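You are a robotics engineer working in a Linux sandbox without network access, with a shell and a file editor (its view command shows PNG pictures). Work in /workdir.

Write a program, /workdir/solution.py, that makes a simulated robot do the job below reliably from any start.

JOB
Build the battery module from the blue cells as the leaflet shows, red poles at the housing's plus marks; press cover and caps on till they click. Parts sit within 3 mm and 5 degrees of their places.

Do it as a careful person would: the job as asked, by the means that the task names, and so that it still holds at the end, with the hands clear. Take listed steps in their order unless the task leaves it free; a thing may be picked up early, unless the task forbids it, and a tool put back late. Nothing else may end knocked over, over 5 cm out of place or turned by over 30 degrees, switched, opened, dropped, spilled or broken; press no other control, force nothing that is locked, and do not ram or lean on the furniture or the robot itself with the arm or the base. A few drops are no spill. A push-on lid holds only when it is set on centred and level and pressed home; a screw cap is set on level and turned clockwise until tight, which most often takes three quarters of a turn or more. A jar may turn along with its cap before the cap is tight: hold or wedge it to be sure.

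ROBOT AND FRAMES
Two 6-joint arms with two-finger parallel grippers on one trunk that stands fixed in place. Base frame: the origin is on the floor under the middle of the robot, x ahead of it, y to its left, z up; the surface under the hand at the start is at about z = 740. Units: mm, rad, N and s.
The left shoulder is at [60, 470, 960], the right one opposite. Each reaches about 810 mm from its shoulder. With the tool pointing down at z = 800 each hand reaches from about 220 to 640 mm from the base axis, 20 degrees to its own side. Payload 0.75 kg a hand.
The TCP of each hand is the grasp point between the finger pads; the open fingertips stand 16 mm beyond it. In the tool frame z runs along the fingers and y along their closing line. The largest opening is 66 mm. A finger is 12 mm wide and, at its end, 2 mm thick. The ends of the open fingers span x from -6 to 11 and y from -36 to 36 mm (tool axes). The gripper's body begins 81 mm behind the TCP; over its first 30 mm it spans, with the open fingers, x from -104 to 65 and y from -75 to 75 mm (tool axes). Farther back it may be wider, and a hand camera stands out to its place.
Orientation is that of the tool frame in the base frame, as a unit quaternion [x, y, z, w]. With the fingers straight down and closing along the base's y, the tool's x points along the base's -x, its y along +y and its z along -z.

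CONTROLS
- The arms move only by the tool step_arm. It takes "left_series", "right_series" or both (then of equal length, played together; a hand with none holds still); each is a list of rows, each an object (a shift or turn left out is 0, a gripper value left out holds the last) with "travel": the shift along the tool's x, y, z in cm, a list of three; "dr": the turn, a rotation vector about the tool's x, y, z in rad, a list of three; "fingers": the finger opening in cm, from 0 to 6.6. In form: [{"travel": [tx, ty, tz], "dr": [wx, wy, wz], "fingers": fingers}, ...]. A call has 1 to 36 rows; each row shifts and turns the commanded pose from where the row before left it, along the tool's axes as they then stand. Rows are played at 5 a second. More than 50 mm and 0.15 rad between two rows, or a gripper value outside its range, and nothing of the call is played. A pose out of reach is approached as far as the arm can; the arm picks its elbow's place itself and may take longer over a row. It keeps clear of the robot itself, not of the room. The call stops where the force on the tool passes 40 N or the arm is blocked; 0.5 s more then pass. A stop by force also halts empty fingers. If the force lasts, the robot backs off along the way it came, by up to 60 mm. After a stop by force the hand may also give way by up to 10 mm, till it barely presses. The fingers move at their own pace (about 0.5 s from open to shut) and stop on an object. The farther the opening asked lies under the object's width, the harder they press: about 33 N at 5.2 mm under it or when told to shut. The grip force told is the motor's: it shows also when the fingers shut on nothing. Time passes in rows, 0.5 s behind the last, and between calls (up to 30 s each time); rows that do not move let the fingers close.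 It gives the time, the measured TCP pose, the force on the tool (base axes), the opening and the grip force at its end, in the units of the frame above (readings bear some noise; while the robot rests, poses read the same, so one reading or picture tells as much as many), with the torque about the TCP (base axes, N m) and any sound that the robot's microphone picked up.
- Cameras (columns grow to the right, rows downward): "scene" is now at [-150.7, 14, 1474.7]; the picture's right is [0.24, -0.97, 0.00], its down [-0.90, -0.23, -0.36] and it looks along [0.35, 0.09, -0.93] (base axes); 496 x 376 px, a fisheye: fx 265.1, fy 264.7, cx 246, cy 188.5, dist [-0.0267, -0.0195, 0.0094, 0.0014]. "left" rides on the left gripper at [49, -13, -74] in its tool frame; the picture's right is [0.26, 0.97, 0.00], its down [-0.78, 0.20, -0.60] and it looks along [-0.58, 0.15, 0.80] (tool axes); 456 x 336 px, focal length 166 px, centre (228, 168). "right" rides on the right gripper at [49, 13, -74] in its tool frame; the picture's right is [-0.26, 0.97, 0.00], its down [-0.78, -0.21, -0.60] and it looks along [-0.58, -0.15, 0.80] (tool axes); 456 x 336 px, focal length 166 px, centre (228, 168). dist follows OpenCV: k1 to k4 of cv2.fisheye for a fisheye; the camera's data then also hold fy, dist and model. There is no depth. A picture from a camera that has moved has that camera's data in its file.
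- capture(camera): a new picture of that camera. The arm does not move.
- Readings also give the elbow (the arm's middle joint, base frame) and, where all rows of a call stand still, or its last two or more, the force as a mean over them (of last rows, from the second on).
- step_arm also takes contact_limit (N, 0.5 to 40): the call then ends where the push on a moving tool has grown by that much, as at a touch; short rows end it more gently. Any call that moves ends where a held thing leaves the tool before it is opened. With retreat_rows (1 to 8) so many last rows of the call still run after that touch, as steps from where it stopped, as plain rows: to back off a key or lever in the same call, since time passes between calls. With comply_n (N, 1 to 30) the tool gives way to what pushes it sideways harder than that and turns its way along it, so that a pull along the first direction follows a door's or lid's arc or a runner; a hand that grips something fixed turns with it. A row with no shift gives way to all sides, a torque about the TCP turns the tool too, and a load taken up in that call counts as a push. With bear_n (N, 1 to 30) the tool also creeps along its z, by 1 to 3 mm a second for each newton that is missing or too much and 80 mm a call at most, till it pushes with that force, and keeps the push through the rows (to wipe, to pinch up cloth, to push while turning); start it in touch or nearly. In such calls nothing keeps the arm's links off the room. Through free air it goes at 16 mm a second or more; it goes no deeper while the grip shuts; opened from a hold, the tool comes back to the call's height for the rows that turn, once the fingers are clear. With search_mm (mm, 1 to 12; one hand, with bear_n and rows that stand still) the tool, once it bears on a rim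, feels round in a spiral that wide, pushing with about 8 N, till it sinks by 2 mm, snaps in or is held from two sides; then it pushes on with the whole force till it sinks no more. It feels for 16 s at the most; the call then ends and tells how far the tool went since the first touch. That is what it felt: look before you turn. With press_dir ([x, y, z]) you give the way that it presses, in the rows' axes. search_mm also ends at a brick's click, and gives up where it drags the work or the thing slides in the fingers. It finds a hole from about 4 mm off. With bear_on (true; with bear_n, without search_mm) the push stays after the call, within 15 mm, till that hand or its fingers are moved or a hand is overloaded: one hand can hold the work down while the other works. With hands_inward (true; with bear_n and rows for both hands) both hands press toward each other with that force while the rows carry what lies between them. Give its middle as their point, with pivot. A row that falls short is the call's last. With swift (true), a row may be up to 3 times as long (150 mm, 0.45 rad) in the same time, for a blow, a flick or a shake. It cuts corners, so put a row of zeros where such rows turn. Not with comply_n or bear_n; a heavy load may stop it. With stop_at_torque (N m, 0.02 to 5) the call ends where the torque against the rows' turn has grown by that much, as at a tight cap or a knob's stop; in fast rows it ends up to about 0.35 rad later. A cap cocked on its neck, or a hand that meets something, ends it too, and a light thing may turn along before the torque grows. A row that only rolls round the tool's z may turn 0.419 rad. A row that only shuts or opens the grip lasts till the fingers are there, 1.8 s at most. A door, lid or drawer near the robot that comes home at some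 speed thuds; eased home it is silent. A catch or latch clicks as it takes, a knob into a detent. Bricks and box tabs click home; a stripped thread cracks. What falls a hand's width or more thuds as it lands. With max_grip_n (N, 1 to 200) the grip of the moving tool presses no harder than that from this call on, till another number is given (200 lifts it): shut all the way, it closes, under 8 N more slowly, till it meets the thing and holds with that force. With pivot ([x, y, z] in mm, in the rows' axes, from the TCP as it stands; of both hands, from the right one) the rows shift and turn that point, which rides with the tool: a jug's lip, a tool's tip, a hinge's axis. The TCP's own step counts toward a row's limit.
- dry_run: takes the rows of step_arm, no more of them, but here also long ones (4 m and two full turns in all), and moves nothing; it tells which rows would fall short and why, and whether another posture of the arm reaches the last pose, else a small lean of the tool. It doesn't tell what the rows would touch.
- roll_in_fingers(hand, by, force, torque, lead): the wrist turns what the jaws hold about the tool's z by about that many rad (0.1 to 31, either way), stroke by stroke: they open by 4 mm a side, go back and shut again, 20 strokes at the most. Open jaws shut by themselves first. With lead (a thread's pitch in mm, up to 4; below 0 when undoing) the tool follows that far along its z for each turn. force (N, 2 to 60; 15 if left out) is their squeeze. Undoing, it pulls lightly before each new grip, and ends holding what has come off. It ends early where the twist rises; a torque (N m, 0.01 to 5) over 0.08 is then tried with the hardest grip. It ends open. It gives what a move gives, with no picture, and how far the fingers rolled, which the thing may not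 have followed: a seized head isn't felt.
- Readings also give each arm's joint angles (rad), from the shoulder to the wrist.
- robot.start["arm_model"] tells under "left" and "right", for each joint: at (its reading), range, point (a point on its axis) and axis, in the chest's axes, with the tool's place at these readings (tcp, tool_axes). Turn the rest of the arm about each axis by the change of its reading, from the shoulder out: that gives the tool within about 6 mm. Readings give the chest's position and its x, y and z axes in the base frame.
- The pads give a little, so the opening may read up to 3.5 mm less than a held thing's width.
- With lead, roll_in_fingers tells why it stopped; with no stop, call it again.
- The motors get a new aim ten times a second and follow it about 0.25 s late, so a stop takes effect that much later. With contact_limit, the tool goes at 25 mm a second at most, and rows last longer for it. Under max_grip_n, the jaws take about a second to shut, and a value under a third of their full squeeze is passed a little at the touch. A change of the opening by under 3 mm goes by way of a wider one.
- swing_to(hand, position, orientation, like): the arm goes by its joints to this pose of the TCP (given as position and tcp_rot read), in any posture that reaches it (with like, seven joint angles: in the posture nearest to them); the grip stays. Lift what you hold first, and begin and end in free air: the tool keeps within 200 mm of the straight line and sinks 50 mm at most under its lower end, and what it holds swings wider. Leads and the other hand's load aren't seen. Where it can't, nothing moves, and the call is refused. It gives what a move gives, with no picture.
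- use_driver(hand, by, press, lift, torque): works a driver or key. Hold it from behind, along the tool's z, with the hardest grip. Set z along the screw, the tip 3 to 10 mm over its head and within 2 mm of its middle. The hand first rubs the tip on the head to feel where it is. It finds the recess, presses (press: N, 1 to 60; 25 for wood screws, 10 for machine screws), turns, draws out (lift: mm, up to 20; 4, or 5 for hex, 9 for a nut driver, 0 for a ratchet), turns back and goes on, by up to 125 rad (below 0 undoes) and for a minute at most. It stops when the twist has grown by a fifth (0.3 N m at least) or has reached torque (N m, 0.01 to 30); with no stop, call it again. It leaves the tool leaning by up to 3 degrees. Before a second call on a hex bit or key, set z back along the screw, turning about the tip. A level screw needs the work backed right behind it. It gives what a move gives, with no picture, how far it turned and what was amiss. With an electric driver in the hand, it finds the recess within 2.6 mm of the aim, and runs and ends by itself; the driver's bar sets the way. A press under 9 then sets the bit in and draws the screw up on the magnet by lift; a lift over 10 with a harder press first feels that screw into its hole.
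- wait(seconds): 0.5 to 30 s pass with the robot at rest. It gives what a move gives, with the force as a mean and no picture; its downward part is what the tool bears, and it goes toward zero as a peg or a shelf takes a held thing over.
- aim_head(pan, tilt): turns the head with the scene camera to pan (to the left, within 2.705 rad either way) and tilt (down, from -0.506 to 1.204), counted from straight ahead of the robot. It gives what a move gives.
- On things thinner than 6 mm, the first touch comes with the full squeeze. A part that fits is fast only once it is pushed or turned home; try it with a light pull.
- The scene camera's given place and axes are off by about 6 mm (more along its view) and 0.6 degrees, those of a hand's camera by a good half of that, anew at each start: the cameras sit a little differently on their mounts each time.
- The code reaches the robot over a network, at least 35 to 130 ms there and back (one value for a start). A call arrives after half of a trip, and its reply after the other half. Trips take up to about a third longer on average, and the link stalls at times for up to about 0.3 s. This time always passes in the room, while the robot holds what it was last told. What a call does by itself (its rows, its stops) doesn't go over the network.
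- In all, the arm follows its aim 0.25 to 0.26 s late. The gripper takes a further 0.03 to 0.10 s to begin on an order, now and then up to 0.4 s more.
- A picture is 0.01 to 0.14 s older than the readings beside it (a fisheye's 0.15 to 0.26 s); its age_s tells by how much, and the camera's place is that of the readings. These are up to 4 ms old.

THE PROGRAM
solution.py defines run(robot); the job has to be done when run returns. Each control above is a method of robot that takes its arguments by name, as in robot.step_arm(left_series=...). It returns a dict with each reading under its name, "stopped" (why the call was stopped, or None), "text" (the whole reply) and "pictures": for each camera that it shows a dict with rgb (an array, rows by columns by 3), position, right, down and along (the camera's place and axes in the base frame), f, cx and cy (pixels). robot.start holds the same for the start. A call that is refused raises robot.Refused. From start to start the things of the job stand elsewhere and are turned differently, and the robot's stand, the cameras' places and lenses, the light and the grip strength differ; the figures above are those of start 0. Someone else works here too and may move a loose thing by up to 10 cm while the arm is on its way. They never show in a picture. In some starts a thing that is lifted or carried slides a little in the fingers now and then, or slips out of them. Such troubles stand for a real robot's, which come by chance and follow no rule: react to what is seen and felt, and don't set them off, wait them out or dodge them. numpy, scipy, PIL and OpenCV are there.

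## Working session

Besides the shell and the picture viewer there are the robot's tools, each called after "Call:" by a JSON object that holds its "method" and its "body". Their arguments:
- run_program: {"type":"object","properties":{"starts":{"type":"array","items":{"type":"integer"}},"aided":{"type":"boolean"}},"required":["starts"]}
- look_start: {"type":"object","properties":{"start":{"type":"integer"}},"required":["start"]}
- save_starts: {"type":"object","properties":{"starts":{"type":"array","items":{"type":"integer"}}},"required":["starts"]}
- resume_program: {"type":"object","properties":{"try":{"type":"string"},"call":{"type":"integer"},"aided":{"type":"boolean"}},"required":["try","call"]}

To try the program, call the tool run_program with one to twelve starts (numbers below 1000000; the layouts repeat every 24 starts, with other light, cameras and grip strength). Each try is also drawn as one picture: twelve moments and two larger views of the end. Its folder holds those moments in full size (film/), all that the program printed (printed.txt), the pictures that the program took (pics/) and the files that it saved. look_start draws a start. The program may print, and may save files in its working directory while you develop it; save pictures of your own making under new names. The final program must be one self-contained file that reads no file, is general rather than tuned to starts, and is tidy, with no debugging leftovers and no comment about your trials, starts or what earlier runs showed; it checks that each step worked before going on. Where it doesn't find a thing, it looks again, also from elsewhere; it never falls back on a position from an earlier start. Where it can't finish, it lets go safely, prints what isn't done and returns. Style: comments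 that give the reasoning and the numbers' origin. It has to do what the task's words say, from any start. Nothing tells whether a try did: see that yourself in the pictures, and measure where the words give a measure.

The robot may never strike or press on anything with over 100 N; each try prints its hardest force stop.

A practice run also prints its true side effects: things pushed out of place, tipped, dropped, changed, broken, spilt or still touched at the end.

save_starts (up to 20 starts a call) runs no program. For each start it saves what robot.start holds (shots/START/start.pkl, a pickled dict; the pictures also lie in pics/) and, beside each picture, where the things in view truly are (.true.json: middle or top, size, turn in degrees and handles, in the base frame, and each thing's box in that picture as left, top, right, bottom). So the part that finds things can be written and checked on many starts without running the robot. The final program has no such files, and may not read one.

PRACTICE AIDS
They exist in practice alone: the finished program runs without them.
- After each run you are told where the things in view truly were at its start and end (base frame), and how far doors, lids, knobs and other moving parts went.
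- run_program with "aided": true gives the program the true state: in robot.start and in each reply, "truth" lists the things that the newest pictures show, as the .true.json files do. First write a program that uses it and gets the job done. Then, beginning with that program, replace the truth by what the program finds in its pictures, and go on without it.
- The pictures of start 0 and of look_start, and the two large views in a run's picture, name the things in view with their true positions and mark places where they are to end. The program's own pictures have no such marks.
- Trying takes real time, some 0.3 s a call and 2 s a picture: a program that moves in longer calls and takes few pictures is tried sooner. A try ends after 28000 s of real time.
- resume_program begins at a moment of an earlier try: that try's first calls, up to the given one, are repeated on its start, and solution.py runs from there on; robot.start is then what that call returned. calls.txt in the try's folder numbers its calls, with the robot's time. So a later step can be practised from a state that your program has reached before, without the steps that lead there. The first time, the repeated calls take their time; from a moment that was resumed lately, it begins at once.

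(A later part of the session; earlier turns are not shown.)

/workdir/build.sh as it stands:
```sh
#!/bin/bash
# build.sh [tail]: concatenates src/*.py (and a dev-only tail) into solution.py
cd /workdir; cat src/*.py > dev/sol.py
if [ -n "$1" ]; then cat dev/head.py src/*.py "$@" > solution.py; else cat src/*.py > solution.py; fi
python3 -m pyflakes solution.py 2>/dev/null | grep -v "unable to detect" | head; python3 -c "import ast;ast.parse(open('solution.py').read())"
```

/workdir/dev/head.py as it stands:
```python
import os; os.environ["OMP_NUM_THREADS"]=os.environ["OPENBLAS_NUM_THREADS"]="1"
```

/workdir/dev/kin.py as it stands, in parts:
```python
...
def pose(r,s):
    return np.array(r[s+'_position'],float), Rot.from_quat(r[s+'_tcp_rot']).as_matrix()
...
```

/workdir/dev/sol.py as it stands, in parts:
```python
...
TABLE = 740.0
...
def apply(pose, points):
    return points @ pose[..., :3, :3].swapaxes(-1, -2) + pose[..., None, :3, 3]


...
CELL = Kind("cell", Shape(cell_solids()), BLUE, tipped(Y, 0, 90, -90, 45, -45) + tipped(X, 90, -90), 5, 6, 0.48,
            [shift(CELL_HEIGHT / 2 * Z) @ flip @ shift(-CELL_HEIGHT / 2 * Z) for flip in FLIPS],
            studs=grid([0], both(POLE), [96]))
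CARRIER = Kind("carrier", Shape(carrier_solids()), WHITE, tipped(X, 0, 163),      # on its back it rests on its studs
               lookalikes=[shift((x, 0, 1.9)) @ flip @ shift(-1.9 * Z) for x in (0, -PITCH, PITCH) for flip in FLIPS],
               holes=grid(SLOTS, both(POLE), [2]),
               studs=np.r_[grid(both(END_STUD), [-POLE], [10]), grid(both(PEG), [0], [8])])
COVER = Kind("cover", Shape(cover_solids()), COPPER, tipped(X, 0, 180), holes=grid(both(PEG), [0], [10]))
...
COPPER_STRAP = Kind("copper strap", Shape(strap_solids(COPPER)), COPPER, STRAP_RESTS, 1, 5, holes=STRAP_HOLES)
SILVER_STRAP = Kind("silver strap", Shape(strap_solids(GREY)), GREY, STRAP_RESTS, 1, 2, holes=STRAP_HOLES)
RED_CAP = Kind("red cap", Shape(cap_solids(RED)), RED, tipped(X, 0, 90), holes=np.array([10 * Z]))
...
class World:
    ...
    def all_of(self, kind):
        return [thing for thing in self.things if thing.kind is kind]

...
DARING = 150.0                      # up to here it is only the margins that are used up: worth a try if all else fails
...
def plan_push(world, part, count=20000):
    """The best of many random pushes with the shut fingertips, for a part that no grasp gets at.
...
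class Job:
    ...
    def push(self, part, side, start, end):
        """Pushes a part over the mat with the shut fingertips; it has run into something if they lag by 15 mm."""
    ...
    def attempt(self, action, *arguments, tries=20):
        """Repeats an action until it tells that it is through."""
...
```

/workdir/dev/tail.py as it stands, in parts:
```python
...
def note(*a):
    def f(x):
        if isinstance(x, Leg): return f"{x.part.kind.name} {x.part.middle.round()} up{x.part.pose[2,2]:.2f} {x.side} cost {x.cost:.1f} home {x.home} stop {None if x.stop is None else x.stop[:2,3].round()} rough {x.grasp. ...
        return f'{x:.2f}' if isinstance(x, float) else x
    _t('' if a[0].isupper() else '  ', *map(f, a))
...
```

```bash
cd /workdir; cat src/c_pictures.py
```

```text
# ------------------------------------------------------------------------------------------------------------- pictures

class Palette:
    """Tells for one camera how well each pixel fits each paint, from 0 to 255.

    Colours are log(r/g) and log(b/g), which shading leaves alone. The mat serves as the reference for the camera's
    colour cast and exposure. The hues and limits were read off pictures of the parts.
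    """
    MAT_COLOUR = np.array([-0.32, -0.12], np.float32)

    def __init__(self):
        self.mat, self.level = self.MAT_COLOUR, np.log(130)

    def follow_mat(self, colours, levels):
        """Moves the reference to the nearest cluster of colours; it stays where the picture shows little mat."""
        last = self.mat
        for width in (0.1, 0.1, 0.08, 0.06, 0.05, 0.04, 0.04):
            weights = np.exp(-0.5 * ((colours - self.mat) ** 2).sum(1) / width ** 2)
            self.mat = (weights @ colours + 50 * last) / (weights.sum() + 50)
        if (weights > 0.2).sum() > 200:
            self.level = np.median(levels[weights > 0.2])

    def fits(self, rgb):
        smooth = cv2.GaussianBlur(rgb.astype(np.float32), (0, 0), 0.6)
        logs = np.log(smooth + 10)
        colour, level = logs[..., ::2] - logs[..., 1:2], logs.mean(2)
        greenish = ((level > 4) & (colour[..., 0] < self.mat[0] + 0.17))[::3, ::3]
        self.follow_mat(colour[::3, ::3][greenish], level[::3, ::3][greenish])
        colour, level = colour - self.mat + self.MAT_COLOUR, level - self.level
        vivid, hue = np.hypot(colour[..., 0], colour[..., 1]), np.degrees(np.arctan2(colour[..., 1], colour[..., 0]))

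        def near(middle, width):
            return ramp(np.abs((hue - middle + 180) % 360 - 180), width + 8, width - 8)

        fits = np.zeros((HOLE,) + level.shape, np.float32)
        fits[MAT] = near(-160, 28) * ramp(vivid, 0.155, 0.26) * ramp(level, -0.95, -0.6)
        fits[BLUE] = near(128, 36) * ramp(vivid, 0.18, 0.38)
        fits[RED] = near(5, 25) * ramp(vivid, 0.1, 0.3)
        fits[COPPER] = near(-45, 28) * ramp(vivid, 0.05, 0.2)
        fits[YELLOW] = near(-82, 22) * ramp(vivid, 0.15, 0.4)
        dull = np.maximum(ramp(vivid, 0.32, 0.18), near(-160, 50))
        plain = dull * (1 - fits[MAT])
        fits[BLACK] = fits[FINGER] = plain * (0.3 + 0.7 * ramp(level, 0, -0.4))          # glare lightens black
        fits[GREY] = np.maximum(plain * ramp(level, -0.9, -0.45), 0.3 * fits[MAT])       # metal mirrors the mat
        fits[WHITE] = plain * ramp(level, -0.15, 0.2)
        # The rim of a black thing blurs into the mat; where copper glints, it turns yellow and then white.
        fits[BLACK] = np.maximum(fits[BLACK], dull * ramp(level, -0.2, -0.55))
        red, blue = smooth[..., 0], smooth[..., 2]
        glint = np.maximum(plain * ramp(level, 0.35, 0.55), ramp(red, 225, 245))
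        fits[COPPER] = np.maximum(fits[COPPER], glint * (0.6 + 0.4 * ramp(red - blue, 20, 50)))
        fits[PRINT], fits[UNKNOWN] = 1 - fits[MAT], 0.8
        return (fits * 255).astype(np.uint8)


class Picture:
    def __init__(self, camera, data, palette, reply):
        self.camera, self.rgb = camera, data["rgb"]
        self.size = np.array(self.rgb.shape[1::-1])
        self.focal = np.array([data["f"], data.get("fy", data["f"])], np.float32)
        self.centre = np.array([data["cx"], data["cy"]], np.float32) - 0.5
        self.bend = np.r_[data["dist"][::-1], 1].astype(np.float32) if data.get("model") == "fisheye" else None
        axes = np.array([data["right"], data["down"], data["along"]]).T
        self.pose = self.told = frame(Rotation.from_matrix(axes).as_matrix(), data["position"])
        self.fits = palette.fits(self.rgb)
        self.glare = cv2.erode(self.rgb.min(2), np.ones((5, 5))) > 240      # no edge shows where all is white
        if camera in SIDES:
            self.joints, self.gap = read_joints(reply, camera), reply[camera + "_finger_gap"]

    def project(self, points):
        """Pixels for points in the camera's axes."""
        if self.bend is None:
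            return points[..., :2] / np.maximum(points[..., 2:], 1) * self.focal + self.centre
        aside = np.hypot(points[..., :1], points[..., 1:2]) + 1e-6
        angle = np.arctan2(aside, points[..., 2:])
        return points[..., :2] / aside * angle * np.polyval(self.bend, angle ** 2) * self.focal + self.centre

    def rays(self, pixels):
        flat = (pixels - self.centre) / self.focal
        if self.bend is None:
            return unit(np.c_[flat, np.ones(len(flat))])
        angle = radius = np.linalg.norm(flat, axis=1, keepdims=True) + 1e-9
        for _ in range(6):
            angle = radius / np.polyval(self.bend, angle ** 2)
        return np.c_[flat / radius * np.sin(angle), np.cos(angle)]

    def inside(self, pixels, border=0):
        return ((pixels >= border) & (pixels <= self.size - 1 - border)).all(-1)

    def fit(self, paints, pixels):
        column, row = np.moveaxis(np.clip(pixels + 0.5, 0, self.size - 1).astype(int), -1, 0)
        return self.fits[paints, row, column] / 255

    def outline(self, scene, index):
        """Points on the visible edges of one shape of the scene, about 3 px apart, with the paints on both sides."""
        shape, pose = scene[index]
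        ends = apply(pose, shape.edges.reshape(-1, 3)).reshape(-1, 2, 3)
        ends = ends[(ends[..., 2] > 10).all(1)]
        lengths = np.linalg.norm(np.diff(self.project(ends), axis=1)[:, 0], axis=1)
        total = np.round(np.cumsum(np.minimum(lengths / 3, 60))).astype(int)
        counts = np.diff(total, prepend=0)
        edge = np.repeat(np.arange(len(ends)), counts)
        share = (np.arange(len(edge)) - (total - counts)[edge] + 0.5) / counts[edge]
        run = ends[edge, 1] - ends[edge, 0]
        points = ends[edge, 0] + share[:, None] * run
        seen = self.inside(self.project(points), 4)
        seen[seen] = cast(scene, unit(points[seen]))[0] > np.linalg.norm(points[seen], axis=1) - 0.3
        points, run = points[seen], run[seen]
        pixels = self.project(points)
        across = unit(self.project(points + 1e-3 * run) - pixels)[:, ::-1] * (-1, 1)
        # An edge can be measured only where no other one runs within 1.8 px of it.
        probes = pixels + np.multiply.outer((-1.8, -0.3, 0.3, 1.8), across)
        _, paint, normal = cast(scene, self.rays(probes.reshape(-1, 2)))
        paint, normal = paint.reshape(4, -1), normal.reshape(4, -1, 3)
        flat = (normal[1:] * normal[:-1]).sum(2)
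        crease = (flat[0] > 0.9) & (flat[1] < 0.7) & (flat[2] > 0.9)
        keep = (paint[0] == paint[1]) & (paint[2] == paint[3]) & ((paint[1] != paint[2]) | crease)
        keep &= ~self.glare[tuple(np.round(pixels[:, ::-1]).astype(int).T)]
        if shape not in FINGERS:
            keep &= (paint != FINGER).all(0)
        return apply(inv(pose), points[keep]), across[keep], paint[1:3, keep]

    def find_edges(self, pixels, across, paints, reach):
        """How far across each expected edge the picture's own edge lies, and how much that can be trusted."""
        steps = np.arange(-reach - 2, reach + 2.1, 0.5)
        line = pixels[:, None] + steps[:, None] * across[:, None]
        beside = (across[:, None, ::-1] * (1, -1))
        colours = sum(cv2.remap(self.rgb, (line + k * beside).astype(np.float32), None, cv2.INTER_LINEAR,
                                borderMode=cv2.BORDER_REPLICATE).astype(np.float32) for k in (-1, 0, 1))
        colours = 16 * np.sqrt(colours / 3 + 6)         # the root evens out the grain between dark and bright
        slope = np.linalg.norm(colours[:, 3:] - colours[:, :-3], axis=2)
        before, here, after = slope[:, :-2], slope[:, 1:-1], slope[:, 2:]
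        places = steps[1:-4] + 0.75
        sides = [0.15 + self.fit(paint[:, None], pixels[:, None] + (places + out)[:, None] * across[:, None])
                 for paint, out in zip(paints, both(2))]
        match = np.minimum(sides[0] * sides[1], 1) * ((here >= after) & (here > before))
        best = np.arange(len(pixels)), (np.sqrt(here) * match * np.exp(-0.5 * (places / reach) ** 2)).argmax(1)
        peak = 0.25 * (before - after)[best] / np.minimum((before - 2 * here + after)[best], -1e-6)
        return places[best[1]] + np.clip(peak, -0.5, 0.5), ramp(here[best], 6, 31) * match[best]

    def edge_equations(self, pose, outline, reach):
        """Normal equations for the twist that brings an outline onto the picture's edges, and the share that matches."""
        points, across, paints = outline
        seen = apply(pose, points)
        pixels = self.project(seen)
        offset, trust = self.find_edges(pixels, across, paints, reach)
        pull = np.stack([((self.project(seen + 0.1 * axis) - pixels) * across).sum(1) / 0.1
                         for axis in pose[:3, :3].T], 1)
        rows = np.c_[pull, np.cross(points, pull)]
        weights = trust / (1 + (3 * offset / reach) ** 2)
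        faint = np.isin(paints, (GREY, WHITE)).all(0) & (trust <= 0.2)     # metal on white may show no edge at all
        share = np.average((trust > 0.2) & (abs(offset) < 1), weights=1 - 0.6 * faint)
        return rows.T @ (rows * weights[:, None]), rows.T @ (weights * offset), share

    def vagueness(self, shape, pose):
        """The covariance of a pose that no number of edge points gets rid of, since neighbouring ones err alike.

        That is 0.15 mm and 0.15 degrees, and along the view as much as makes the outline 0.3 px wider or narrower.
        """
        sight = shape.middle - inv(pose)[:3, 3]
        along = np.r_[sight * np.linalg.norm(sight) * 0.3 / (self.focal[0] * shape.radius), 0, 0, 0]
        return np.diag(spread(0.15, 0.15) ** 2) + np.outer(along, along)


class Backdrop:
    """A picture with the known things drawn into it, against which guesses at one more thing are scored.

    A guess gains where it covers pixels of its own paint that nothing known accounts for, and loses where it covers
    pixels of another paint. Pixels hidden behind a known thing count for nothing.
    """

    def __init__(self, picture, scene, around=None):
        self.picture, self.view = picture, inv(picture.pose)
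        low, high = np.zeros(2, int), picture.size
        if around is not None:
            middle, radius = around
            pixels = picture.project(apply(self.view, middle + radius * grid(both(1), both(1), both(1))))
            low = np.clip(pixels.min(0), 0, picture.size - 4).astype(int)
            high = np.clip(pixels.max(0), low + 4, picture.size).astype(int)
        self.stride = 1 if np.prod(high - low) < 15000 else 2
        self.low, self.size = low, (high - low) // self.stride * self.stride
        self.rays = picture.rays(grid(*[np.arange(a, a + n, self.stride) + (self.stride - 1) / 2
                                        for a, n in zip(self.low[::-1], self.size[::-1])])[:, ::-1])
        self.fits = picture.fits[:, low[1]:low[1] + self.size[1], low[0]:low[0] + self.size[0]].reshape(HOLE, -1)
        self.coarse_depth, self.coarse_paint = np.full(len(self.rays), np.inf), np.zeros(len(self.rays), np.uint8)
        self.draw(scene)

    def draw(self, scene):
        def image(values):
            return values.reshape(self.size[::-1] // self.stride).repeat(self.stride, 0).repeat(self.stride, 1)

        def widened(mask):      # known things may be drawn 2 px off
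            return cv2.dilate(image(mask).astype(np.uint8), np.ones((5, 5))).ravel()

        depth, paint, _ = cast(scene, self.rays)
        front = depth < self.coarse_depth
        self.coarse_depth[front], self.coarse_paint[front] = depth[front], paint[front]
        self.depth = np.where(widened(self.coarse_paint == FINGER), 0, image(self.coarse_depth).ravel())
        self.known = np.max([self.fits[p] * widened(self.coarse_paint == p) for p in np.unique(self.coarse_paint)], 0)

    def gain(self, points, paints):
        """For points in the camera's axes: what their paints gain there (-1 to 1), and pixels per mm2, 0 if hidden."""
        distance = np.sqrt(np.einsum("...k,...k", points, points))
        pixels = self.picture.project(points) + (0.5 - self.low).astype(np.float32)
        column, row = pixels[..., 0], pixels[..., 1]
        inside = (column >= 0) & (column < self.size[0]) & (row >= 0) & (row < self.size[1]) & (points[..., 2] > 15)
        index = np.where(inside, np.floor(row) * np.float32(self.size[0]) + column, 0).astype(int)
        index = np.minimum(index, len(self.known) - 1)
        fit = self.fits[paints, index].astype(np.float32)
        gain = (fit - np.maximum(self.known[index], 255 - fit)) / 255
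        depth = np.maximum(points[..., 2], 15) if self.picture.bend is None else distance
        return gain, (inside & (distance < self.depth[index] + 4)) * self.picture.focal[0] ** 2 * distance / depth ** 3

    def exact_score(self, kind, pose):
        """Like score for one pose, but pixel by pixel, so that small details count as well.

        A third number tells how much of the area is forfeit because the part's paint goes on all round it.
        """
        depth, paint, _ = cast([(kind.shape, self.view @ pose)], self.rays)
        hit = np.isfinite(depth)
        gain, density = self.gain(self.rays[hit] * depth[hit, None], paint[hit])
        away = cv2.distanceTransform((~hit).reshape(self.size[::-1] // self.stride).astype(np.uint8), cv2.DIST_L2, 3)
        ring = np.abs(away.ravel() - 4.5 / self.stride) < 2 / self.stride
        spill = self.gain(self.rays[ring] * 100, kind.paint)[0].clip(0).sum() / (ring.sum() + 1)
        seen = (density > 0) * self.stride ** 2
        # Beyond the mat any paint may show, so a part can't be expected to gain much there.
        area = seen @ np.where((self.coarse_paint[hit] == UNKNOWN) & (gain > 0), 0.3, 1)
        if kind is CELL:        # cells stand in front of each other, and half of a cell is as grey as the tray
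            return np.array([2 * gain @ seen, area, 0])
        return np.array([gain @ seen, area, spill * area])

    def score(self, shape, poses):
        """The gain and the visible area, both in pixels, for each pose of the shape."""
        poses = (self.view @ poses).astype(np.float32)
        points = apply(poses, shape.spots.astype(np.float32))
        eyes = inv(poses)[:, :3, 3]
        facing = (eyes @ shape.normals.T - (shape.spots * shape.normals).sum(1)).astype(np.float32)
        guess, spot = np.nonzero((facing > 0) & shape.in_view[((eyes - shape.middle) @ OUTLOOKS.T).argmax(1)])
        points = points[guess, spot]
        gain, density = self.gain(points, shape.spot_paints[spot])
        area = density * facing[guess, spot] / np.sqrt(np.einsum("nk,nk->n", points, points)) * shape.spot_area
        return np.array([np.bincount(guess, gain * area, len(poses)), np.bincount(guess, area, len(poses))])


def climb(shape, backdrops, poses, steps, rng, rounds=10):
    """Random hill climbing from several poses at once, with shrinking steps and ever fewer survivors.

    Steps are taken in the base's axes about the shape's middle. Returns the best pose, its gain and its area.
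    """
    def score(guesses):
        return sum(backdrop.score(shape, guesses.reshape(-1, 4, 4)) for backdrop in backdrops)

    brood = 24
    for survivors, scale in zip(np.geomspace(12, 1.5, rounds).astype(int), np.geomspace(1, 0.12, rounds)):
        poses = poses[np.argsort(-score(poses)[0])[:survivors]]
        middles = shift(apply(poses, shape.middle[None])[:, 0])
        tries = rng.normal(size=(len(poses), brood, 6)) * steps * scale
        tries[:, 0] = 0
        guesses = middles[:, None] @ twist(tries.reshape(-1, 6)).reshape(-1, brood, 4, 4) @ (inv(middles) @ poses)[:, None]
        best = np.argsort(-score(guesses)[0].reshape(-1, brood), axis=1)[:, :4, None]
        poses = middles @ twist(np.array([0.45, 0.25, 0.18, 0.12]) @ np.take_along_axis(tries, best, 1)) @ inv(middles) @ poses
    gains, areas = score(poses)
    return poses[gains.argmax()], gains.max(), areas[gains.argmax()]
```

```bash
cd /workdir; cat > dev/pushtest.py <<'E'

def _build(self):
    if not self.attempt(self.survey, iter((0.05, -0.2, 0.3)), tries=3):
        return
    w = self.world
    for kind in (CELL, COVER, COPPER_STRAP, RED_CAP, SILVER_STRAP, CARRIER):
        parts = [p for p in w.all_of(kind) if apply(p.pose, kind.shape.corners)[:, 2].min() < TABLE + 3]
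        if not parts: continue
        part = parts[0]
        def act():
            cost, *push = plan_push(w, part)
            note("PUSH", kind.name, part.middle, part.pose[2, 2], cost, push[0], push[1][:3, 3], (push[2] - push[1])[:3, 3], -push[1][2, 2])
            if cost < DARING: self.push(part, *push)
            return True
        self.attempt(act, tries=1)
        self.attempt(lambda: True, tries=1)
Job.build = _build
E
./build.sh dev/tail.py dev/pushtest.py
```

```text
(no output)
```

Call:
{"method": "run_program", "body": {"starts": [50,55,63,58], "aided": true}}

```text
start 50: the program ran to its end; ended at 420 s after 121 calls; force stops 0; side effects: none; picture: runs/022_start50/film.png
truly, at the start (base frame, mm): blue cell middle [395.0, 170.0, 797.0], turned -90.0 degrees; blue cell middle [395.0, 255.0, 797.0], turned -90.0 degrees; blue cell middle [410.0, 433.0, 753.0], turned 72.0 degrees; blue cell middle [637.0, 221.0, 791.0], turned 44.0 degrees; blue cell middle [535.0, 255.0, 797.0], turned 90.0 degrees; blue cell middle [642.0, 327.0, 753.0], turned 16.0 degrees; busbar carrier middle [346.0, -142.0, 751.0], turned -92.0 degrees; copper strap middle [345.0, -441.0, 745.0], turned 105.0 degrees; copper strap middle [555.0, -190.0, 745.0], turned 67.0 degrees; copper strap middle [634.0, -376.0, 745.0], turned 76.0 degrees; copper strap middle [387.0, -165.0, 745.0], turned -170.0 degrees; copper strap middle [339.0, -12.0, 745.0], turned 49.0 degrees; silver strap middle [480.0, -206.0, 745.0], turned -159.0 degrees; silver strap middle [391.0, -103.0, 745.0], turned -67.0 degrees; busbar cover middle [490.0, -377.0, 748.0], turned -79.0 degrees; red pole cap middle [276.0, -231.0, 750.0], turned -84.0 degrees
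truly, at the end (base frame, mm): blue cell middle [395.0, 170.0, 797.0], turned -90.0 degrees; blue cell middle [395.0, 255.0, 797.0], turned -90.0 degrees; blue cell middle [380.0, 439.0, 753.0], turned 85.0 degrees; blue cell middle [637.0, 221.0, 791.0], turned 44.0 degrees; blue cell middle [535.0, 255.0, 797.0], turned 90.0 degrees; blue cell middle [642.0, 327.0, 753.0], turned 16.0 degrees; busbar carrier middle [357.0, -81.0, 751.0], turned -105.0 degrees; copper strap middle [345.0, -441.0, 745.0], turned 105.0 degrees; copper strap middle [377.0, 44.0, 745.0], turned 43.0 degrees; silver strap middle [480.0, -206.0, 745.0], turned -159.0 degrees; busbar cover middle [521.0, -378.0, 748.0], turned -100.0 degrees; mica strip middle [340.0, 665.0, 751.0], turned -89.0 degrees; mica strip middle [425.0, 665.0, 751.0], turned -90.0 degrees; end block middle [340.0, 840.0, 756.0], turned -90.0 degrees; mica strip middle [510.0, 665.0, 751.0], turned -89.0 degrees
Not done: cell, cell, cell, cell, cell, cell, carrier, copper strap, copper strap, copper strap, copper strap, copper strap, silver strap, silver strap, cover, red cap, black cap

start 55: the program ran to its end; ended at 378 s after 119 calls; force stops 0; side effects: none; picture: runs/022_start55/film.png
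truly, at the start (base frame, mm): blue cell middle [245.0, 228.0, 753.0], turned -85.0 degrees; blue cell middle [395.0, 267.0, 797.0], turned -45.0 degrees; blue cell middle [375.0, 470.0, 791.0], turned 74.0 degrees; blue cell middle [592.0, 161.0, 753.0], turned 170.0 degrees; blue cell middle [639.0, 227.0, 791.0], turned -3.0 degrees; blue cell middle [589.0, 341.0, 791.0], turned 98.0 degrees; busbar carrier middle [554.0, -83.0, 749.0], turned 89.0 degrees; copper strap middle [298.0, -265.0, 745.0], turned -73.0 degrees; copper strap middle [602.0, -336.0, 745.0], turned 129.0 degrees; copper strap middle [292.0, -382.0, 745.0], turned 39.0 degrees; copper strap middle [479.0, -255.0, 745.0], turned 78.0 degrees; copper strap middle [282.0, -154.0, 745.0], turned 180.0 degrees; silver strap middle [525.0, 91.0, 745.0], turned -86.0 degrees; silver strap middle [447.0, -380.0, 745.0], turned -162.0 degrees; busbar cover middle [404.0, -247.0, 748.0], turned -76.0 degrees; red pole cap middle [341.0, 153.0, 750.0], turned 178.0 degrees
truly, at the end (base frame, mm): blue cell middle [245.0, 228.0, 753.0], turned -85.0 degrees; blue cell middle [395.0, 267.0, 797.0], turned -45.0 degrees; blue cell middle [375.0, 470.0, 791.0], turned 74.0 degrees; blue cell middle [592.0, 161.0, 753.0], turned 170.0 degrees; blue cell middle [639.0, 227.0, 791.0], turned -3.0 degrees; blue cell middle [589.0, 341.0, 791.0], turned 98.0 degrees; busbar carrier middle [554.0, -83.0, 749.0], turned 89.0 degrees; copper strap middle [298.0, -265.0, 745.0], turned -73.0 degrees; copper strap middle [292.0, -382.0, 745.0], turned 39.0 degrees; copper strap middle [479.0, -255.0, 745.0], turned 78.0 degrees; copper strap middle [287.0, -121.0, 745.0], turned -177.0 degrees; silver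 strap middle [525.0, 91.0, 745.0], turned -86.0 degrees; silver strap middle [465.0, -428.0, 745.0], turned -146.0 degrees; busbar cover middle [430.0, -247.0, 748.0], turned -76.0 degrees; red pole cap middle [356.0, 176.0, 750.0], turned -179.0 degrees; black pole cap middle [268.0, -8.0, 750.0], turned 11.0 degrees
Not done: cell, cell, cell, cell, cell, cell, carrier, copper strap, copper strap, copper strap, copper strap, copper strap, silver strap, silver strap, cover, red cap, black cap

start 63: the program ran to its end; ended at 308 s after 103 calls; force stops 0; side effects: none; picture: runs/022_start63/film.png
truly, at the start (base frame, mm): blue cell middle [390.0, 263.0, 797.0], turned -128.0 degrees; blue cell middle [245.0, 408.0, 753.0], turned -167.0 degrees; blue cell middle [403.0, 417.0, 797.0], turned -26.0 degrees; blue cell middle [485.0, 320.0, 797.0], turned -90.0 degrees; blue cell middle [526.0, 461.0, 797.0], turned 98.0 degrees; blue cell middle [630.0, 476.0, 791.0], turned -19.0 degrees; busbar carrier middle [527.0, -200.0, 761.0], turned -90.0 degrees; copper strap middle [444.0, -108.0, 745.0], turned -153.0 degrees; copper strap middle [386.0, -185.0, 745.0], turned 78.0 degrees; copper strap middle [322.0, 25.0, 745.0], turned -171.0 degrees; copper strap middle [539.0, 42.0, 745.0], turned 138.0 degrees; copper strap middle [251.0, 27.0, 745.0], turned 103.0 degrees; silver strap middle [316.0, 128.0, 745.0], turned 119.0 degrees; silver strap middle [296.0, -37.0, 745.0], turned -104.0 degrees; busbar cover middle [332.0, -321.0, 748.0], turned -56.0 degrees; black pole cap middle [371.0, 65.0, 750.0], turned 118.0 degrees
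truly, at the end (base frame, mm): blue cell middle [390.0, 263.0, 797.0], turned -128.0 degrees; blue cell middle [245.0, 408.0, 753.0], turned -167.0 degrees; blue cell middle [403.0, 417.0, 797.0], turned -26.0 degrees; blue cell middle [485.0, 320.0, 797.0], turned -90.0 degrees; blue cell middle [526.0, 461.0, 797.0], turned 98.0 degrees; blue cell middle [630.0, 476.0, 791.0], turned -19.0 degrees; busbar carrier middle [527.0, -200.0, 761.0], turned -90.0 degrees; copper strap middle [386.0, -185.0, 745.0], turned 78.0 degrees; copper strap middle [322.0, 25.0, 745.0], turned -171.0 degrees; copper strap middle [550.0, 50.0, 745.0], turned 105.0 degrees; copper strap middle [251.0, 27.0, 745.0], turned 103.0 degrees; silver strap middle [321.0, 103.0, 745.0], turned 104.0 degrees; silver strap middle [296.0, -37.0, 745.0], turned -104.0 degrees; busbar cover middle [365.0, -293.0, 748.0], turned -34.0 degrees; black pole cap middle [371.0, 65.0, 750.0], turned 118.0 degrees; mica strip middle [290.0, 815.0, 751.0], turned -89.0 degrees
Not done: cell, cell, cell, cell, cell, cell, carrier, copper strap, copper strap, copper strap, copper strap, copper strap, silver strap, silver strap, cover, red cap, black cap

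start 58: the program ran to its end; ended at 405 s after 122 calls; force stops 0; side effects: none; picture: runs/022_start58/film.png
truly, at the start (base frame, mm): blue cell middle [428.0, 253.0, 797.0], turned -84.0 degrees; blue cell middle [515.0, 298.0, 797.0], turned 110.0 degrees; blue cell middle [453.0, 501.0, 791.0], turned 156.0 degrees; blue cell middle [687.0, 192.0, 753.0], turned -171.0 degrees; blue cell middle [684.0, 297.0, 791.0], turned 176.0 degrees; blue cell middle [598.0, 479.0, 753.0], turned -79.0 degrees; busbar carrier middle [398.0, -275.0, 749.0], turned -162.0 degrees; copper strap middle [434.0, -450.0, 745.0], turned -41.0 degrees; copper strap middle [403.0, -74.0, 745.0], turned -88.0 degrees; copper strap middle [451.0, -96.0, 745.0], turned -73.0 degrees; copper strap middle [588.0, -248.0, 745.0], turned 22.0 degrees; copper strap middle [373.0, -408.0, 745.0], turned 88.0 degrees; silver strap middle [551.0, -187.0, 745.0], turned 85.0 degrees; silver strap middle [444.0, -325.0, 745.0], turned 95.0 degrees; busbar cover middle [663.0, -98.0, 748.0], turned 85.0 degrees; red pole cap middle [411.0, 24.0, 750.0], turned -144.0 degrees
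truly, at the end (base frame, mm): blue cell middle [428.0, 253.0, 797.0], turned -84.0 degrees; blue cell middle [515.0, 298.0, 797.0], turned 110.0 degrees; blue cell middle [453.0, 501.0, 791.0], turned 156.0 degrees; blue cell middle [700.0, 212.0, 753.0], turned 172.0 degrees; blue cell middle [684.0, 297.0, 791.0], turned 176.0 degrees; blue cell middle [598.0, 479.0, 753.0], turned -79.0 degrees; busbar carrier middle [398.0, -275.0, 749.0], turned -162.0 degrees; copper strap middle [434.0, -450.0, 745.0], turned -41.0 degrees; copper strap middle [403.0, -74.0, 745.0], turned -88.0 degrees; copper strap middle [441.0, -23.0, 745.0], turned -80.0 degrees; copper strap middle [588.0, -248.0, 745.0], turned 22.0 degrees; copper strap middle [373.0, -408.0, 745.0], turned 88.0 degrees; silver strap middle [444.0, -325.0, 745.0], turned 95.0 degrees; busbar cover middle [654.0, -80.0, 748.0], turned 79.0 degrees; red pole cap middle [425.0, 55.0, 750.0], turned -143.0 degrees; black pole cap middle [452.0, 145.0, 750.0], turned -22.0 degrees
Not done: cell, cell, cell, cell, cell, cell, carrier, copper strap, copper strap, copper strap, copper strap, copper strap, silver strap, silver strap, cover, red cap, black cap
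```

```bash
cd /workdir; for s in 50 55 63 58; do echo == $s; grep -E "PUSH|SEARCHED|Setback|END|Trace|Error|DOUBT" runs/022_start$s/trace.txt | cut -c1-220; done
```

```text
== 50
 PUSH cell [408.9 439.  751.7] -0.02 0.65 left [463.5 434.3 761.1] [-47.1  18.9   0. ] 0.95
SEARCHED cell [364.6 455.6 755.9] -> [([642.0, 332.0, 753.0], np.float64(0.01)), ([637.0, 227.0, 790.0], np.float64(1.0)), ([535.0, 261.0, 796.0], np.float64(1.0)), ([395.0, 175.0, 797.0], np.float64(1.0)), ([394.0, 260.
 PUSH cover [ 491.1 -372.1  748. ] 1.00 0.59 right [ 425.9 -336.9  759.7] [67.9 11.4  0. ] 0.98
SEARCHED cover [ 559.6 -360.4  748.4] -> [([522.0, -374.0, 748.0], np.float64(1.0))]  true [328.  36.   2.] yaw -10 tilt 0 err [ 0.8 -0.3  0.4]
 PUSH copper strap [ 387.5 -160.1  745. ] 1.00 154.21 right [ 392.9 -127.7  757.6] [ 18.9 -98.7   0. ] 0.99
 PUSH red cap [ 276.8 -226.3  749.8] 1.00 0.29 right [ 261.1 -202.8  759.2] [ 70.6 -81.7   0. ] 0.98
SEARCHED red cap [ 347.3 -308.8  749.2] -> [([309.0, -292.0, 750.0], np.float64(1.0))]  true [ 246. -177.    4.] yaw 3 tilt 0 err [ 0.5  0.1 -0.2]
 PUSH silver strap [391.2 -97.7 745.2] 1.00 5.47 right [388.7 -65.8 756.8] [  5.6 -54.4   0. ] 0.98
SEARCHED silver strap [ 396.7 -150.6  745.1] -> [([481.0, -201.0, 745.0], np.float64(1.0)), ([385.0, -130.0, 745.0], np.float64(1.0))]  true [  83. -102.   -1.] yaw 37 tilt 0 err [1.7 1.8 0.3]
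 PUSH carrier [ 346.1 -137.1  751.7] 1.00 1.28 right [ 338.5 -282.1  761.1] [-23.1  90.8   0. ] 0.95
SEARCHED carrier [323.  -48.3 751.1] -> [([357.0, -76.0, 756.0], np.float64(0.99))]  true [  31. -128.    5.] yaw -15 tilt 2 err [ 0.2 -0.3  4.9]
END cpu 107 calls 121
== 55
 PUSH cell [257.7 229.  752. ] -0.04 154.03 left [233.5 284.7 761.1] [ 10.3 -62.    0. ] 0.87
 PUSH cover [ 420.1 -244.8  748. ] 1.00 0.60 right [ 362.2 -237.1  758.2] [46.  -6.3  0. ] 0.98
SEARCHED cover [ 465.7 -249.4  748.5] -> [([446.0, -244.0, 748.0], np.float64(1.0))]  true [247.  -5.   2.] yaw 14 tilt 0 err [-0.6 -0.1  0.3]
 PUSH copper strap [ 297.6 -152.2  745.1] 1.00 3.88 right [ 297.5 -182.1  756.8] [16.  48.7  0. ] 1.00
SEARCHED copper strap [ 314.  -105.3  745.7] -> [([495.0, -253.0, 745.0], np.float64(1.0)), ([315.0, -263.0, 745.0], np.float64(1.0)), ([309.0, -381.0, 745.0], np.float64(1.0)), ([620.0, -332.0, 745.0], np.float64(1.0)),
 PUSH red cap [354.5 154.6 749.8] 1.00 0.21 left [326.8 133.5 760.6] [49.1 30.4  0. ] 0.98
SEARCHED red cap [403.1 184.9 750.5] -> [([370.0, 177.0, 750.0], np.float64(1.0))]  true [-176.  -79.    4.] yaw -89 tilt 0 err [ 0.5  0.7 -0.1]
 PUSH silver strap [ 464.5 -377.5  745.2] 1.00 3.55 right [ 448.5 -353.9  756.9] [ 18.8 -75.    0. ] 1.00
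SEARCHED silver strap [ 482.5 -444.3  745.7] -> [([539.0, 94.0, 745.0], np.float64(1.0)), ([483.0, -425.0, 745.0], np.float64(1.0))]  true [428.  30.  -1.] yaw -56 tilt 0 err [-0.  -0.2  0.5]
 PUSH carrier [569.8 -79.6 750.1] 1.00 2.70 right [ 555.8 -225.9  759.5] [-1.8 55.3  0. ] 0.99
SEARCHED carrier [570.7 -72.3 751.8] -> [([570.0, -79.0, 750.0], np.float64(1.0))]  true [ 83. 119.   3.] yaw -1 tilt 0 err [-0.3  0.6  2. ]
END cpu 102 calls 119
== 63
 PUSH cell [248.5 413.9 752.1] -0.03 155.09 left [282.4 472.6 761. ] [ -1.8 -63.5   0. ] 0.86
 PUSH cover [ 337.9 -316.   748.1] 1.00 0.54 right [ 341.7 -415.5  758.3] [72.8 52.2  0. ] 0.98
SEARCHED cover [ 410.7 -265.7  749.3] -> [([370.0, -288.0, 748.0], np.float64(1.0))]  true [393. -70.   2.] yaw 56 tilt 0 err [0.6 0.  0.7]
 PUSH copper strap [543.1  48.2 745. ] 1.00 5.20 left [509.2  39.7 755.3] [65.5 94.   0. ] 0.87
SEARCHED copper strap [607.7 140.9 744.9] -> [([449.0, -102.0, 745.0], np.float64(1.0)), ([391.0, -179.0, 745.0], np.float64(1.0)), ([326.0, 31.0, 745.0], np.float64(1.0)), ([255.0, 32.0, 745.0], np.float64(1.0)), ([554.
 PUSH red cap [594.3 217.  749.8] 1.00 0.31 left [596.1 185.6 761. ] [-0.6 64.   0. ] 0.95
SEARCHED red cap [593.9 281.7 750.3] -> [([595.0, 265.0, 750.0], np.float64(1.0))]  true [-159.  156.    4.] yaw -73 tilt 0 err [0.9 0.2 0. ]
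 PUSH silver strap [319.8 133.3 745.2] 1.00 3.40 left [300.  169.1 757. ] [ 37.5 -41.6   0. ] 1.00
SEARCHED silver strap [357.1  92.1 745.6] -> [([301.0, -31.0, 745.0], np.float64(1.0)), ([325.0, 108.0, 745.0], np.float64(1.0))]  true [  -3. -114.   -1.] yaw 14 tilt 0 err [0.2 0.3 0.2]
END cpu 81 calls 103
== 58
 PUSH cell [682.2 196.5 752. ] -0.02 11.06 left [633.1 141.7 758.2] [ 8.7 46.8  0. ] 0.89
SEARCHED cell [690.3 236.4 756.2] -> [([592.0, 484.0, 751.0], np.float64(-0.0)), ([677.0, 302.0, 790.0], np.float64(1.0)), ([445.0, 503.0, 791.0], np.float64(1.0)), ([421.0, 255.0, 796.0], np.float64(1.0)), ([509.0, 301.
 PUSH cover [660.  -93.7 748. ] 1.00 4.06 right [ 700.6 -186.9  759.7] [-61.3  17.6   0. ] 0.74
SEARCHED cover [598.  -76.8 745.7] -> [([651.0, -77.0, 748.0], np.float64(1.0))]  true [ 80. 119.   2.] yaw -11 tilt 0 err [0.8 0.9 0.4]
 PUSH copper strap [446.7 -93.8 745. ] 1.00 4.13 right [ 450.2 -137.5  757.6] [-3.2 94.3  0. ] 0.99
SEARCHED copper strap [443.2   1.1 745.9] -> [([398.0, -72.0, 745.0], np.float64(1.0)), ([370.0, -406.0, 745.0], np.float64(1.0)), ([585.0, -245.0, 745.0], np.float64(1.0)), ([432.0, -448.0, 745.0], np.float64(1.0)), ([4
 PUSH red cap [406.   25.6 749.7] 1.00 0.22 left [389.9   0.2 760.9] [27.6 43.6  0. ] 0.95
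SEARCHED red cap [432.8  68.7 750.9] -> [([420.0, 57.0, 750.0], np.float64(1.0))]  true [ -55. -110.    4.] yaw -53 tilt 0 err [-0.  -0.1 -0. ]
 PUSH silver strap [ 547.9 -183.9  745.2] 1.00 3.40 right [ 562.  -198.9  757.1] [-76.8  20.2   0. ] 0.99
SEARCHED silver strap [ 472.7 -163.8  745.5] -> [([441.0, -323.0, 745.0], np.float64(1.0)), ([492.0, -158.0, 745.0], np.float64(1.0))]  true [160. -39.  -1.] yaw -49 tilt 0 err [ 0.7 -0.9  0.5]
 PUSH carrier [ 395.  -273.3  750.4] 1.00 151.67 right [ 533.6 -290.5  758.8] [-36.9  63.8   0. ] 0.95
END cpu 87 calls 122
```

```bash
cd /workdir; sed -n 1,300p src/d_world.py
```

```text
# ---------------------------------------------------------------------------------------------------- what is known where

MOUNTS = {side: shift((48.6, -sign * 12.85, -73.8)) @ turn(Z, sign * 165.165 * DEG) @ turn(Y, 36.63 * DEG)
          @ turn(Z, -np.pi / 2) for side, sign in zip(SIDES, (1, -1))}      # the hand cameras as the task gives them

# An arm's 24 errors: the zero of each joint, the place of its base, a lasting twist of the tool, and a drifting one for
# whatever changes with posture and load. Their sizes were measured by comparing readings with pictures.
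DRIFT = spread(0.7, 0.15)
ARM_DOUBT = np.r_[np.array([1.2, 0.6, 0.6, 3, 3, 4]) * DEG, spread((5, 5, 2.5), 0.35), spread((1, 1, 2), 0.35), DRIFT]
CAMERA_DOUBT = {"left": ARM_DOUBT, "right": ARM_DOUBT, "scene": spread((5, 5, 9), 0.6)}
CAMERA_SLOTS = {"left": np.arange(24), "right": np.arange(24, 48), "scene": np.arange(48, 54)}
MOST_THINGS = 24

# How the work station is furnished, seen from the housing (x, y, degrees). The pictures refine these places.
NEIGHBOURS = ((TRAY, -305, -20, 0), (RACK, 300, 95, 0), (BIN, 440, 360, 2), (CLIPBOARD, -520, 360, 86))


@dataclass(eq=False)
class Thing:
    kind: Kind
    pose: np.ndarray            # in the base frame; while held, in the tool's
    slots: np.ndarray           # its rows in the filter
    hand: str = None
    built_in: bool = False
    failed_picks: int = 0

    @property
    def middle(self):
        return apply(self.pose, self.kind.shape.middle[None])[0]


class Relief:
    """The height of everything on the table, on a 1 mm grid."""
    CORNER, SIZE = np.array([100, -800]), np.array([900, 1600])
    RADII = (0, 2, 4, 6, 8, 12, 18, 32)

    def __init__(self, things):
        self.heights = np.zeros(self.SIZE, np.uint8)
        # The robot keeps its hands off its own beam (x < 190, 105 mm high) and shoulders, as dry_run shows.
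        self.heights[:90] = 105
        self.heights[:50, 230:430] = self.heights[:50, 1170:1370] = 255
        for thing in things:
            shape = thing.kind.shape
            for corners, planes in zip(shape.solids, shape.planes):
                self.add_solid(apply(thing.pose, corners), planes @ inv(thing.pose))

    def add_solid(self, corners, planes):
        low = np.clip(np.floor(corners[:, :2].min(0)).astype(int) - self.CORNER, 0, self.SIZE - 1)
        high = np.clip(np.ceil(corners[:, :2].max(0)).astype(int) - self.CORNER + 1, low + 1, self.SIZE)
        patch = self.heights[low[0]:high[0], low[1]:high[1]]
        mask = np.zeros_like(patch)
        outline = cv2.convexHull(np.round(corners[:, :2] - self.CORNER - low)[:, ::-1].astype(np.int32))
        cv2.fillConvexPoly(mask, outline, 1)
        x, y = np.ogrid[low[0]:high[0], low[1]:high[1]]
        top = np.full(patch.shape, corners[:, 2].max())
        for a, b, c, d in planes[planes[:, 2] > 0.25]:
            top = np.minimum(top, -(a * (x + self.CORNER[0]) + b * (y + self.CORNER[1]) + d) / c)
        np.maximum(patch, np.clip(top - TABLE + 0.5, 0, 255).astype(np.uint8) * mask, out=patch)

    def cells(self, points):
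        index = np.clip(points[..., :2] + (0.5 - self.CORNER), 0, self.SIZE - 1).astype(int)
        return index[..., 0], index[..., 1]

    def height(self, points, within=0):
        return TABLE + (self.widened[..., self.RADII.index(within)] if within else self.heights)[self.cells(points)]

    @cached_property
    def widened(self):
        """The greatest height within each of RADII."""
        layers = [self.heights]
        for step in np.diff(self.RADII):
            layers.append(cv2.dilate(layers[-1], np.uint8(np.hypot(*np.mgrid[-step:step + 1, -step:step + 1]) < step + 0.3)))
        return np.stack(layers, -1)

    def clearance(self, points):
        """About how far each point is from anything, up to 32 mm; below 0 inside."""
        above = (points[..., 2:] - TABLE).astype(np.float32) - self.widened[self.cells(points)]
        return np.minimum(above, np.float32(self.RADII)).max(-1)


class World:
    """The things on the table and the errors of arms and cameras, with their joint covariance."""

    def __init__(self):
        self.things, self.mat = [], None
        self.mishaps = []       # tool poses at which something went wrong
        self.mirages = []       # places where a part seemed to lie but could not be picked up
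        self.mounts = dict(MOUNTS)
        self.errors = {camera: np.zeros(len(slots)) for camera, slots in CAMERA_SLOTS.items()}
        self.seen_at = {side: np.zeros(6) for side in SIDES}
        self.covariance = np.zeros((54 + 6 * MOST_THINGS,) * 2)
        self.rng = np.random.default_rng(0)
        self.doubt_cameras()

    # ---- bookkeeping

    def reset(self, slots, doubt):
        self.covariance[slots], self.covariance[:, slots] = 0, 0
        self.covariance[slots, slots] = doubt ** 2

    def doubt_cameras(self, share=1):
        for camera, slots in CAMERA_SLOTS.items():
            self.reset(slots, CAMERA_DOUBT[camera] * (share if camera in SIDES else 1))

    def doubt(self, thing, doubt, afresh=True):
        """Sets or widens the uncertainty of a thing; doubt is about its middle, in the axes its pose is given in."""
        if afresh:
            self.reset(thing.slots, np.zeros(6))
        carry = adjoint(inv(thing.pose) @ shift(thing.middle)) * doubt
        self.covariance[np.ix_(thing.slots, thing.slots)] += carry @ carry.T

    def doubt_loose(self, thing):
        """The uncertainty of a thing just found. One that lies flat on the mat has its height and tilt from the mat."""
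        flat = (thing.kind in FIXTURES or thing.kind not in (CELL, CARRIER) and thing.pose[2, 2] > 0.99999
                and abs(thing.pose[2, 3] - TABLE) < 0.1)
        self.doubt(thing, spread((6, 6, 0.2), (0.1, 0.1, 6)) if flat else spread(4, 5))

    def add(self, kind, pose):
        taken = {thing.slots[0] for thing in self.things}
        first = next(slot for slot in range(54, len(self.covariance), 6) if slot not in taken)
        thing = Thing(kind, pose, np.arange(first, first + 6))
        self.things.append(thing)
        self.doubt_loose(thing)
        return thing

    def update(self, rows, misses, doubt):
        gain = self.covariance @ rows.T @ np.linalg.inv(rows @ self.covariance @ rows.T + np.diag(doubt ** 2))
        self.covariance -= gain @ rows @ self.covariance
        self.correct(gain @ misses)

    def tie(self, thing, base, pose, doubt):
        """An update of the filter from knowing that a thing rests on another one at about this pose."""
        rows = np.zeros((6, len(self.covariance)))
        rows[:, thing.slots], rows[:, base.slots] = np.eye(6), -adjoint(inv(thing.pose) @ base.pose)
        self.update(rows, untwist(inv(thing.pose) @ pose), doubt)

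    def settle(self, part):
        """Likewise from knowing that a part with nothing else under it touches the mat with its lowest corner."""
        shape, up = part.kind.shape, part.pose[2, :3]
        lowest = shape.corners[(shape.corners @ up).argmin()]
        height = lowest @ up + part.pose[2, 3] - TABLE
        if 1 < abs(height) < 10 and (self.relief(part).height(apply(part.pose, shape.spots)) == TABLE).all():
            rows = np.zeros((1, len(self.covariance)))
            rows[0, part.slots] = np.r_[up, np.cross(lowest, up)]
            self.update(rows, [-height], np.array([0.7]))

    def correct(self, change):
        for camera, slots in CAMERA_SLOTS.items():
            self.errors[camera] = self.errors[camera] + change[slots]
        for thing in self.things:
            thing.pose = thing.pose @ twist(change[thing.slots])

    def saved(self):
        return deepcopy(([thing.pose for thing in self.things], self.errors, self.seen_at, self.covariance))

    def restore(self, saved):
        poses, self.errors, self.seen_at, self.covariance = deepcopy(saved)
        for thing, pose in zip(self.things, poses):
            thing.pose = pose

    @property
    def housing(self):
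        return self.things[0]

    def all_of(self, kind):
        return [thing for thing in self.things if thing.kind is kind]

    def relief(self, *without):
        return Relief([thing for thing in self.things if not thing.hand and thing not in without])

    # ---- the arms as they truly are

    def ends(self, side):
        errors = self.errors[side]
        return shift(SHOULDER[side]) @ twist(errors[6:12]), twist(errors[12:18] + errors[18:])

    def tool(self, side, joints):
        base, tip = self.ends(side)
        return base @ chain(joints + self.errors[side][:6])[-1] @ tip

    def joints(self, side, tool):
        """What the joints have to read for the tool truly to be at these poses."""
        base, tip = self.ends(side)
        joints = solve_joints(inv(base) @ tool @ inv(tip)) - self.errors[side][:6]
        return (joints + np.pi) % (2 * np.pi) - np.pi

    def place_camera(self, picture):
        """Updates the picture's pose. Returns how its errors move the camera, as twists in the camera's axes."""
        side = picture.camera
        if side == "scene":
            picture.pose = picture.told @ twist(self.errors[side])
            return np.eye(6)
        tool = self.tool(side, picture.joints)
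        picture.pose = tool @ self.mounts[side]
        return adjoint(inv(self.mounts[side])) @ np.c_[
            jacobian(picture.joints + self.errors[side][:6]), adjoint(inv(tool) @ self.ends(side)[0]), np.eye(6), np.eye(6)]

    # ---- fitting to pictures

    def seen_from(self, picture, thing):
        return inv(self.mounts[thing.hand] if thing.hand else picture.pose) @ thing.pose

    def scene(self, picture, things=None):
        """The things, the mat and the camera's own fingers, posed as the camera sees them."""
        scene = [(thing.kind.shape, self.seen_from(picture, thing))
                 for thing in (self.things if things is None else things)]
        scene.append((self.mat, inv(picture.pose)))
        return scene + self.fingers(picture)

    def fingers(self, picture):
        return [(shape, inv(self.mounts[picture.camera]) @ shift(sign * picture.gap / 2 * Y))
                for shape, sign in zip(FINGERS, both(1)) if picture.camera in SIDES]

    def backdrop(self, picture, without=None, around=None):
        return Backdrop(picture, self.scene(picture, [thing for thing in self.things if thing is not without]), around)

    def fit_mount(self, pictures):
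        """Finds where a hand camera sits from the outline of its fingers: a grid search, then an edge fit."""
        mount = self.mounts[pictures[0].camera] = self.mounts[pictures[0].camera].copy()

        def blades(views):
            for picture in views:
                scene = self.fingers(picture)
                for index, (_, pose) in enumerate(scene):
                    points, across, paints = picture.outline(scene, index)
                    tip = (paints[0] != paints[1]) & (points[:, 2] > -15)
                    yield picture, pose, (points[tip], across[tip], paints[:, tip])

        # The fingers have creases that look like their outline, but the mat never shows inside of them.
        past = cv2.GaussianBlur(np.max([picture.fits[MAT] for picture in pictures], 0), (0, 0), 1.2).astype(np.float32)
        offsets, contrast = grid(np.arange(-10, 11), np.arange(-10, 11), np.arange(-14, 15, 2)), 0
        for picture, pose, (points, across, paints) in blades(pictures[:1]):
            outward = 2 * across * np.where(paints[0] == FINGER, 1, -1)[:, None]
            pixels = picture.project(apply(pose, points) - (offsets @ mount[:3, :3])[:, None])
            outer, inner = (cv2.remap(past, (pixels + step).astype(np.float32), None, cv2.INTER_LINEAR)
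                            for step in (outward, -outward))
            contrast = contrast + (outer - inner).sum(1)
        mount[:3, 3] += offsets[contrast.argmax()]
        for reach in (3, 2, 2):
            equations = [picture.edge_equations(pose, outline, reach) for picture, pose, outline in blades(pictures)]
            mount[:3, 3] -= np.linalg.solve(sum(e[0] for e in equations)[:3, :3], sum(e[1] for e in equations)[:3])

    def aim_roughly(self, picture, covariance):
        """The twist of the camera, drawn from its covariance, under which the known things' paints fit best."""
        rays = picture.rays(grid(np.arange(1, picture.size[0], 3), np.arange(1, picture.size[1], 3)))
        depth, paint, _ = cast(self.scene(picture), rays)
        paints = paint.reshape(-1, len(range(1, picture.size[1], 3))).astype(np.uint8)
        fingers = cv2.resize((paints.T == FINGER).astype(np.float32), tuple(picture.size))
        border = cv2.morphologyEx(np.where(np.isin(paints, (UNKNOWN, FINGER)), MAT, paints), cv2.MORPH_GRADIENT,
                                  np.ones((5, 5))).ravel() > 0
        chosen = self.rng.permutation(np.flatnonzero(border & ~np.isin(paint, (UNKNOWN, FINGER))))[:900]
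        if len(chosen) < 100:
            return np.zeros(6)
        points, paint = rays[chosen] * depth[chosen, None], paint[chosen]
        best, root = np.zeros((1, 6)), np.linalg.cholesky(covariance)
        for count, scale, blur in ((2500, 1.4, 4), (600, 0.4, 3), (600, 0.25, 2), (400, 0.12, 1), (400, 0.06, 1)):
            soft = np.array([cv2.GaussianBlur(fit * (1 - fingers) + 140 * fingers, (0, 0), blur) for fit in picture.fits])
            steps = np.r_[best, np.resize(best, (count, 6)) + scale * self.rng.normal(size=(count, 6)) @ root.T]
            pixels = picture.project(apply(inv(twist(steps)).astype(np.float32), points.astype(np.float32)))
            column, row = np.moveaxis(np.clip(pixels + 0.5, 0, picture.size - 1).astype(int), -1, 0)
            score = np.where(picture.inside(pixels), soft[paint, row, column], 140).mean(1)
            best = steps[np.argsort(0.1 * (np.linalg.solve(root, steps.T) ** 2).sum(0) - score)[:12]]
        return best[0]

    def drift(self, picture):
        """The drifting error fades into a new one as the joints move, over about 1 rad."""
        side = picture.camera
        kept = 0.98 * np.exp(-np.linalg.norm(picture.joints - self.seen_at[side]))
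        slots, self.seen_at[side] = CAMERA_SLOTS[side][18:], picture.joints
        self.errors[side][18:] *= kept
        self.covariance[slots] *= kept
        self.covariance[:, slots] *= kept
        self.covariance[slots, slots] += (1 - kept ** 2) * DRIFT ** 2

    def observe(self, picture, without=()):
        """One update of the filter: the edges of all known things are drawn onto those of the picture.

        Returns for each thing in view the share of its edges that the picture bears out.
        """
        camera, own = picture.camera, CAMERA_SLOTS[picture.camera]
        if camera in SIDES:
            self.drift(picture)
        things = [thing for thing in self.things if thing not in without]
        errors, poses = self.errors[camera], [thing.pose for thing in things]
        change, prior = np.zeros(len(self.covariance)), self.covariance
        moves = self.place_camera(picture)
        vague = moves @ prior[np.ix_(own, own)] @ moves.T
        if camera in SIDES and np.sqrt(np.trace(vague[3:, 3:])) > 0.8 * DEG:
            change[own] = prior[np.ix_(own, own)] @ moves.T @ np.linalg.solve(vague, self.aim_roughly(picture, vague))
        for turn_number, reach in enumerate((5, 4, 3, 2, 2)):
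            self.errors[camera] = errors + change[own]
            for thing, pose in zip(things, poses):
                thing.pose = pose @ twist(change[thing.slots])
            moves = self.place_camera(picture)
            scene = self.scene(picture, things)
            if turn_number in (0, 2):
                outlines = [picture.outline(scene, index) for index in range(len(things))]
            weight, pull, agreement = np.zeros_like(prior), np.zeros_like(change), {}
```

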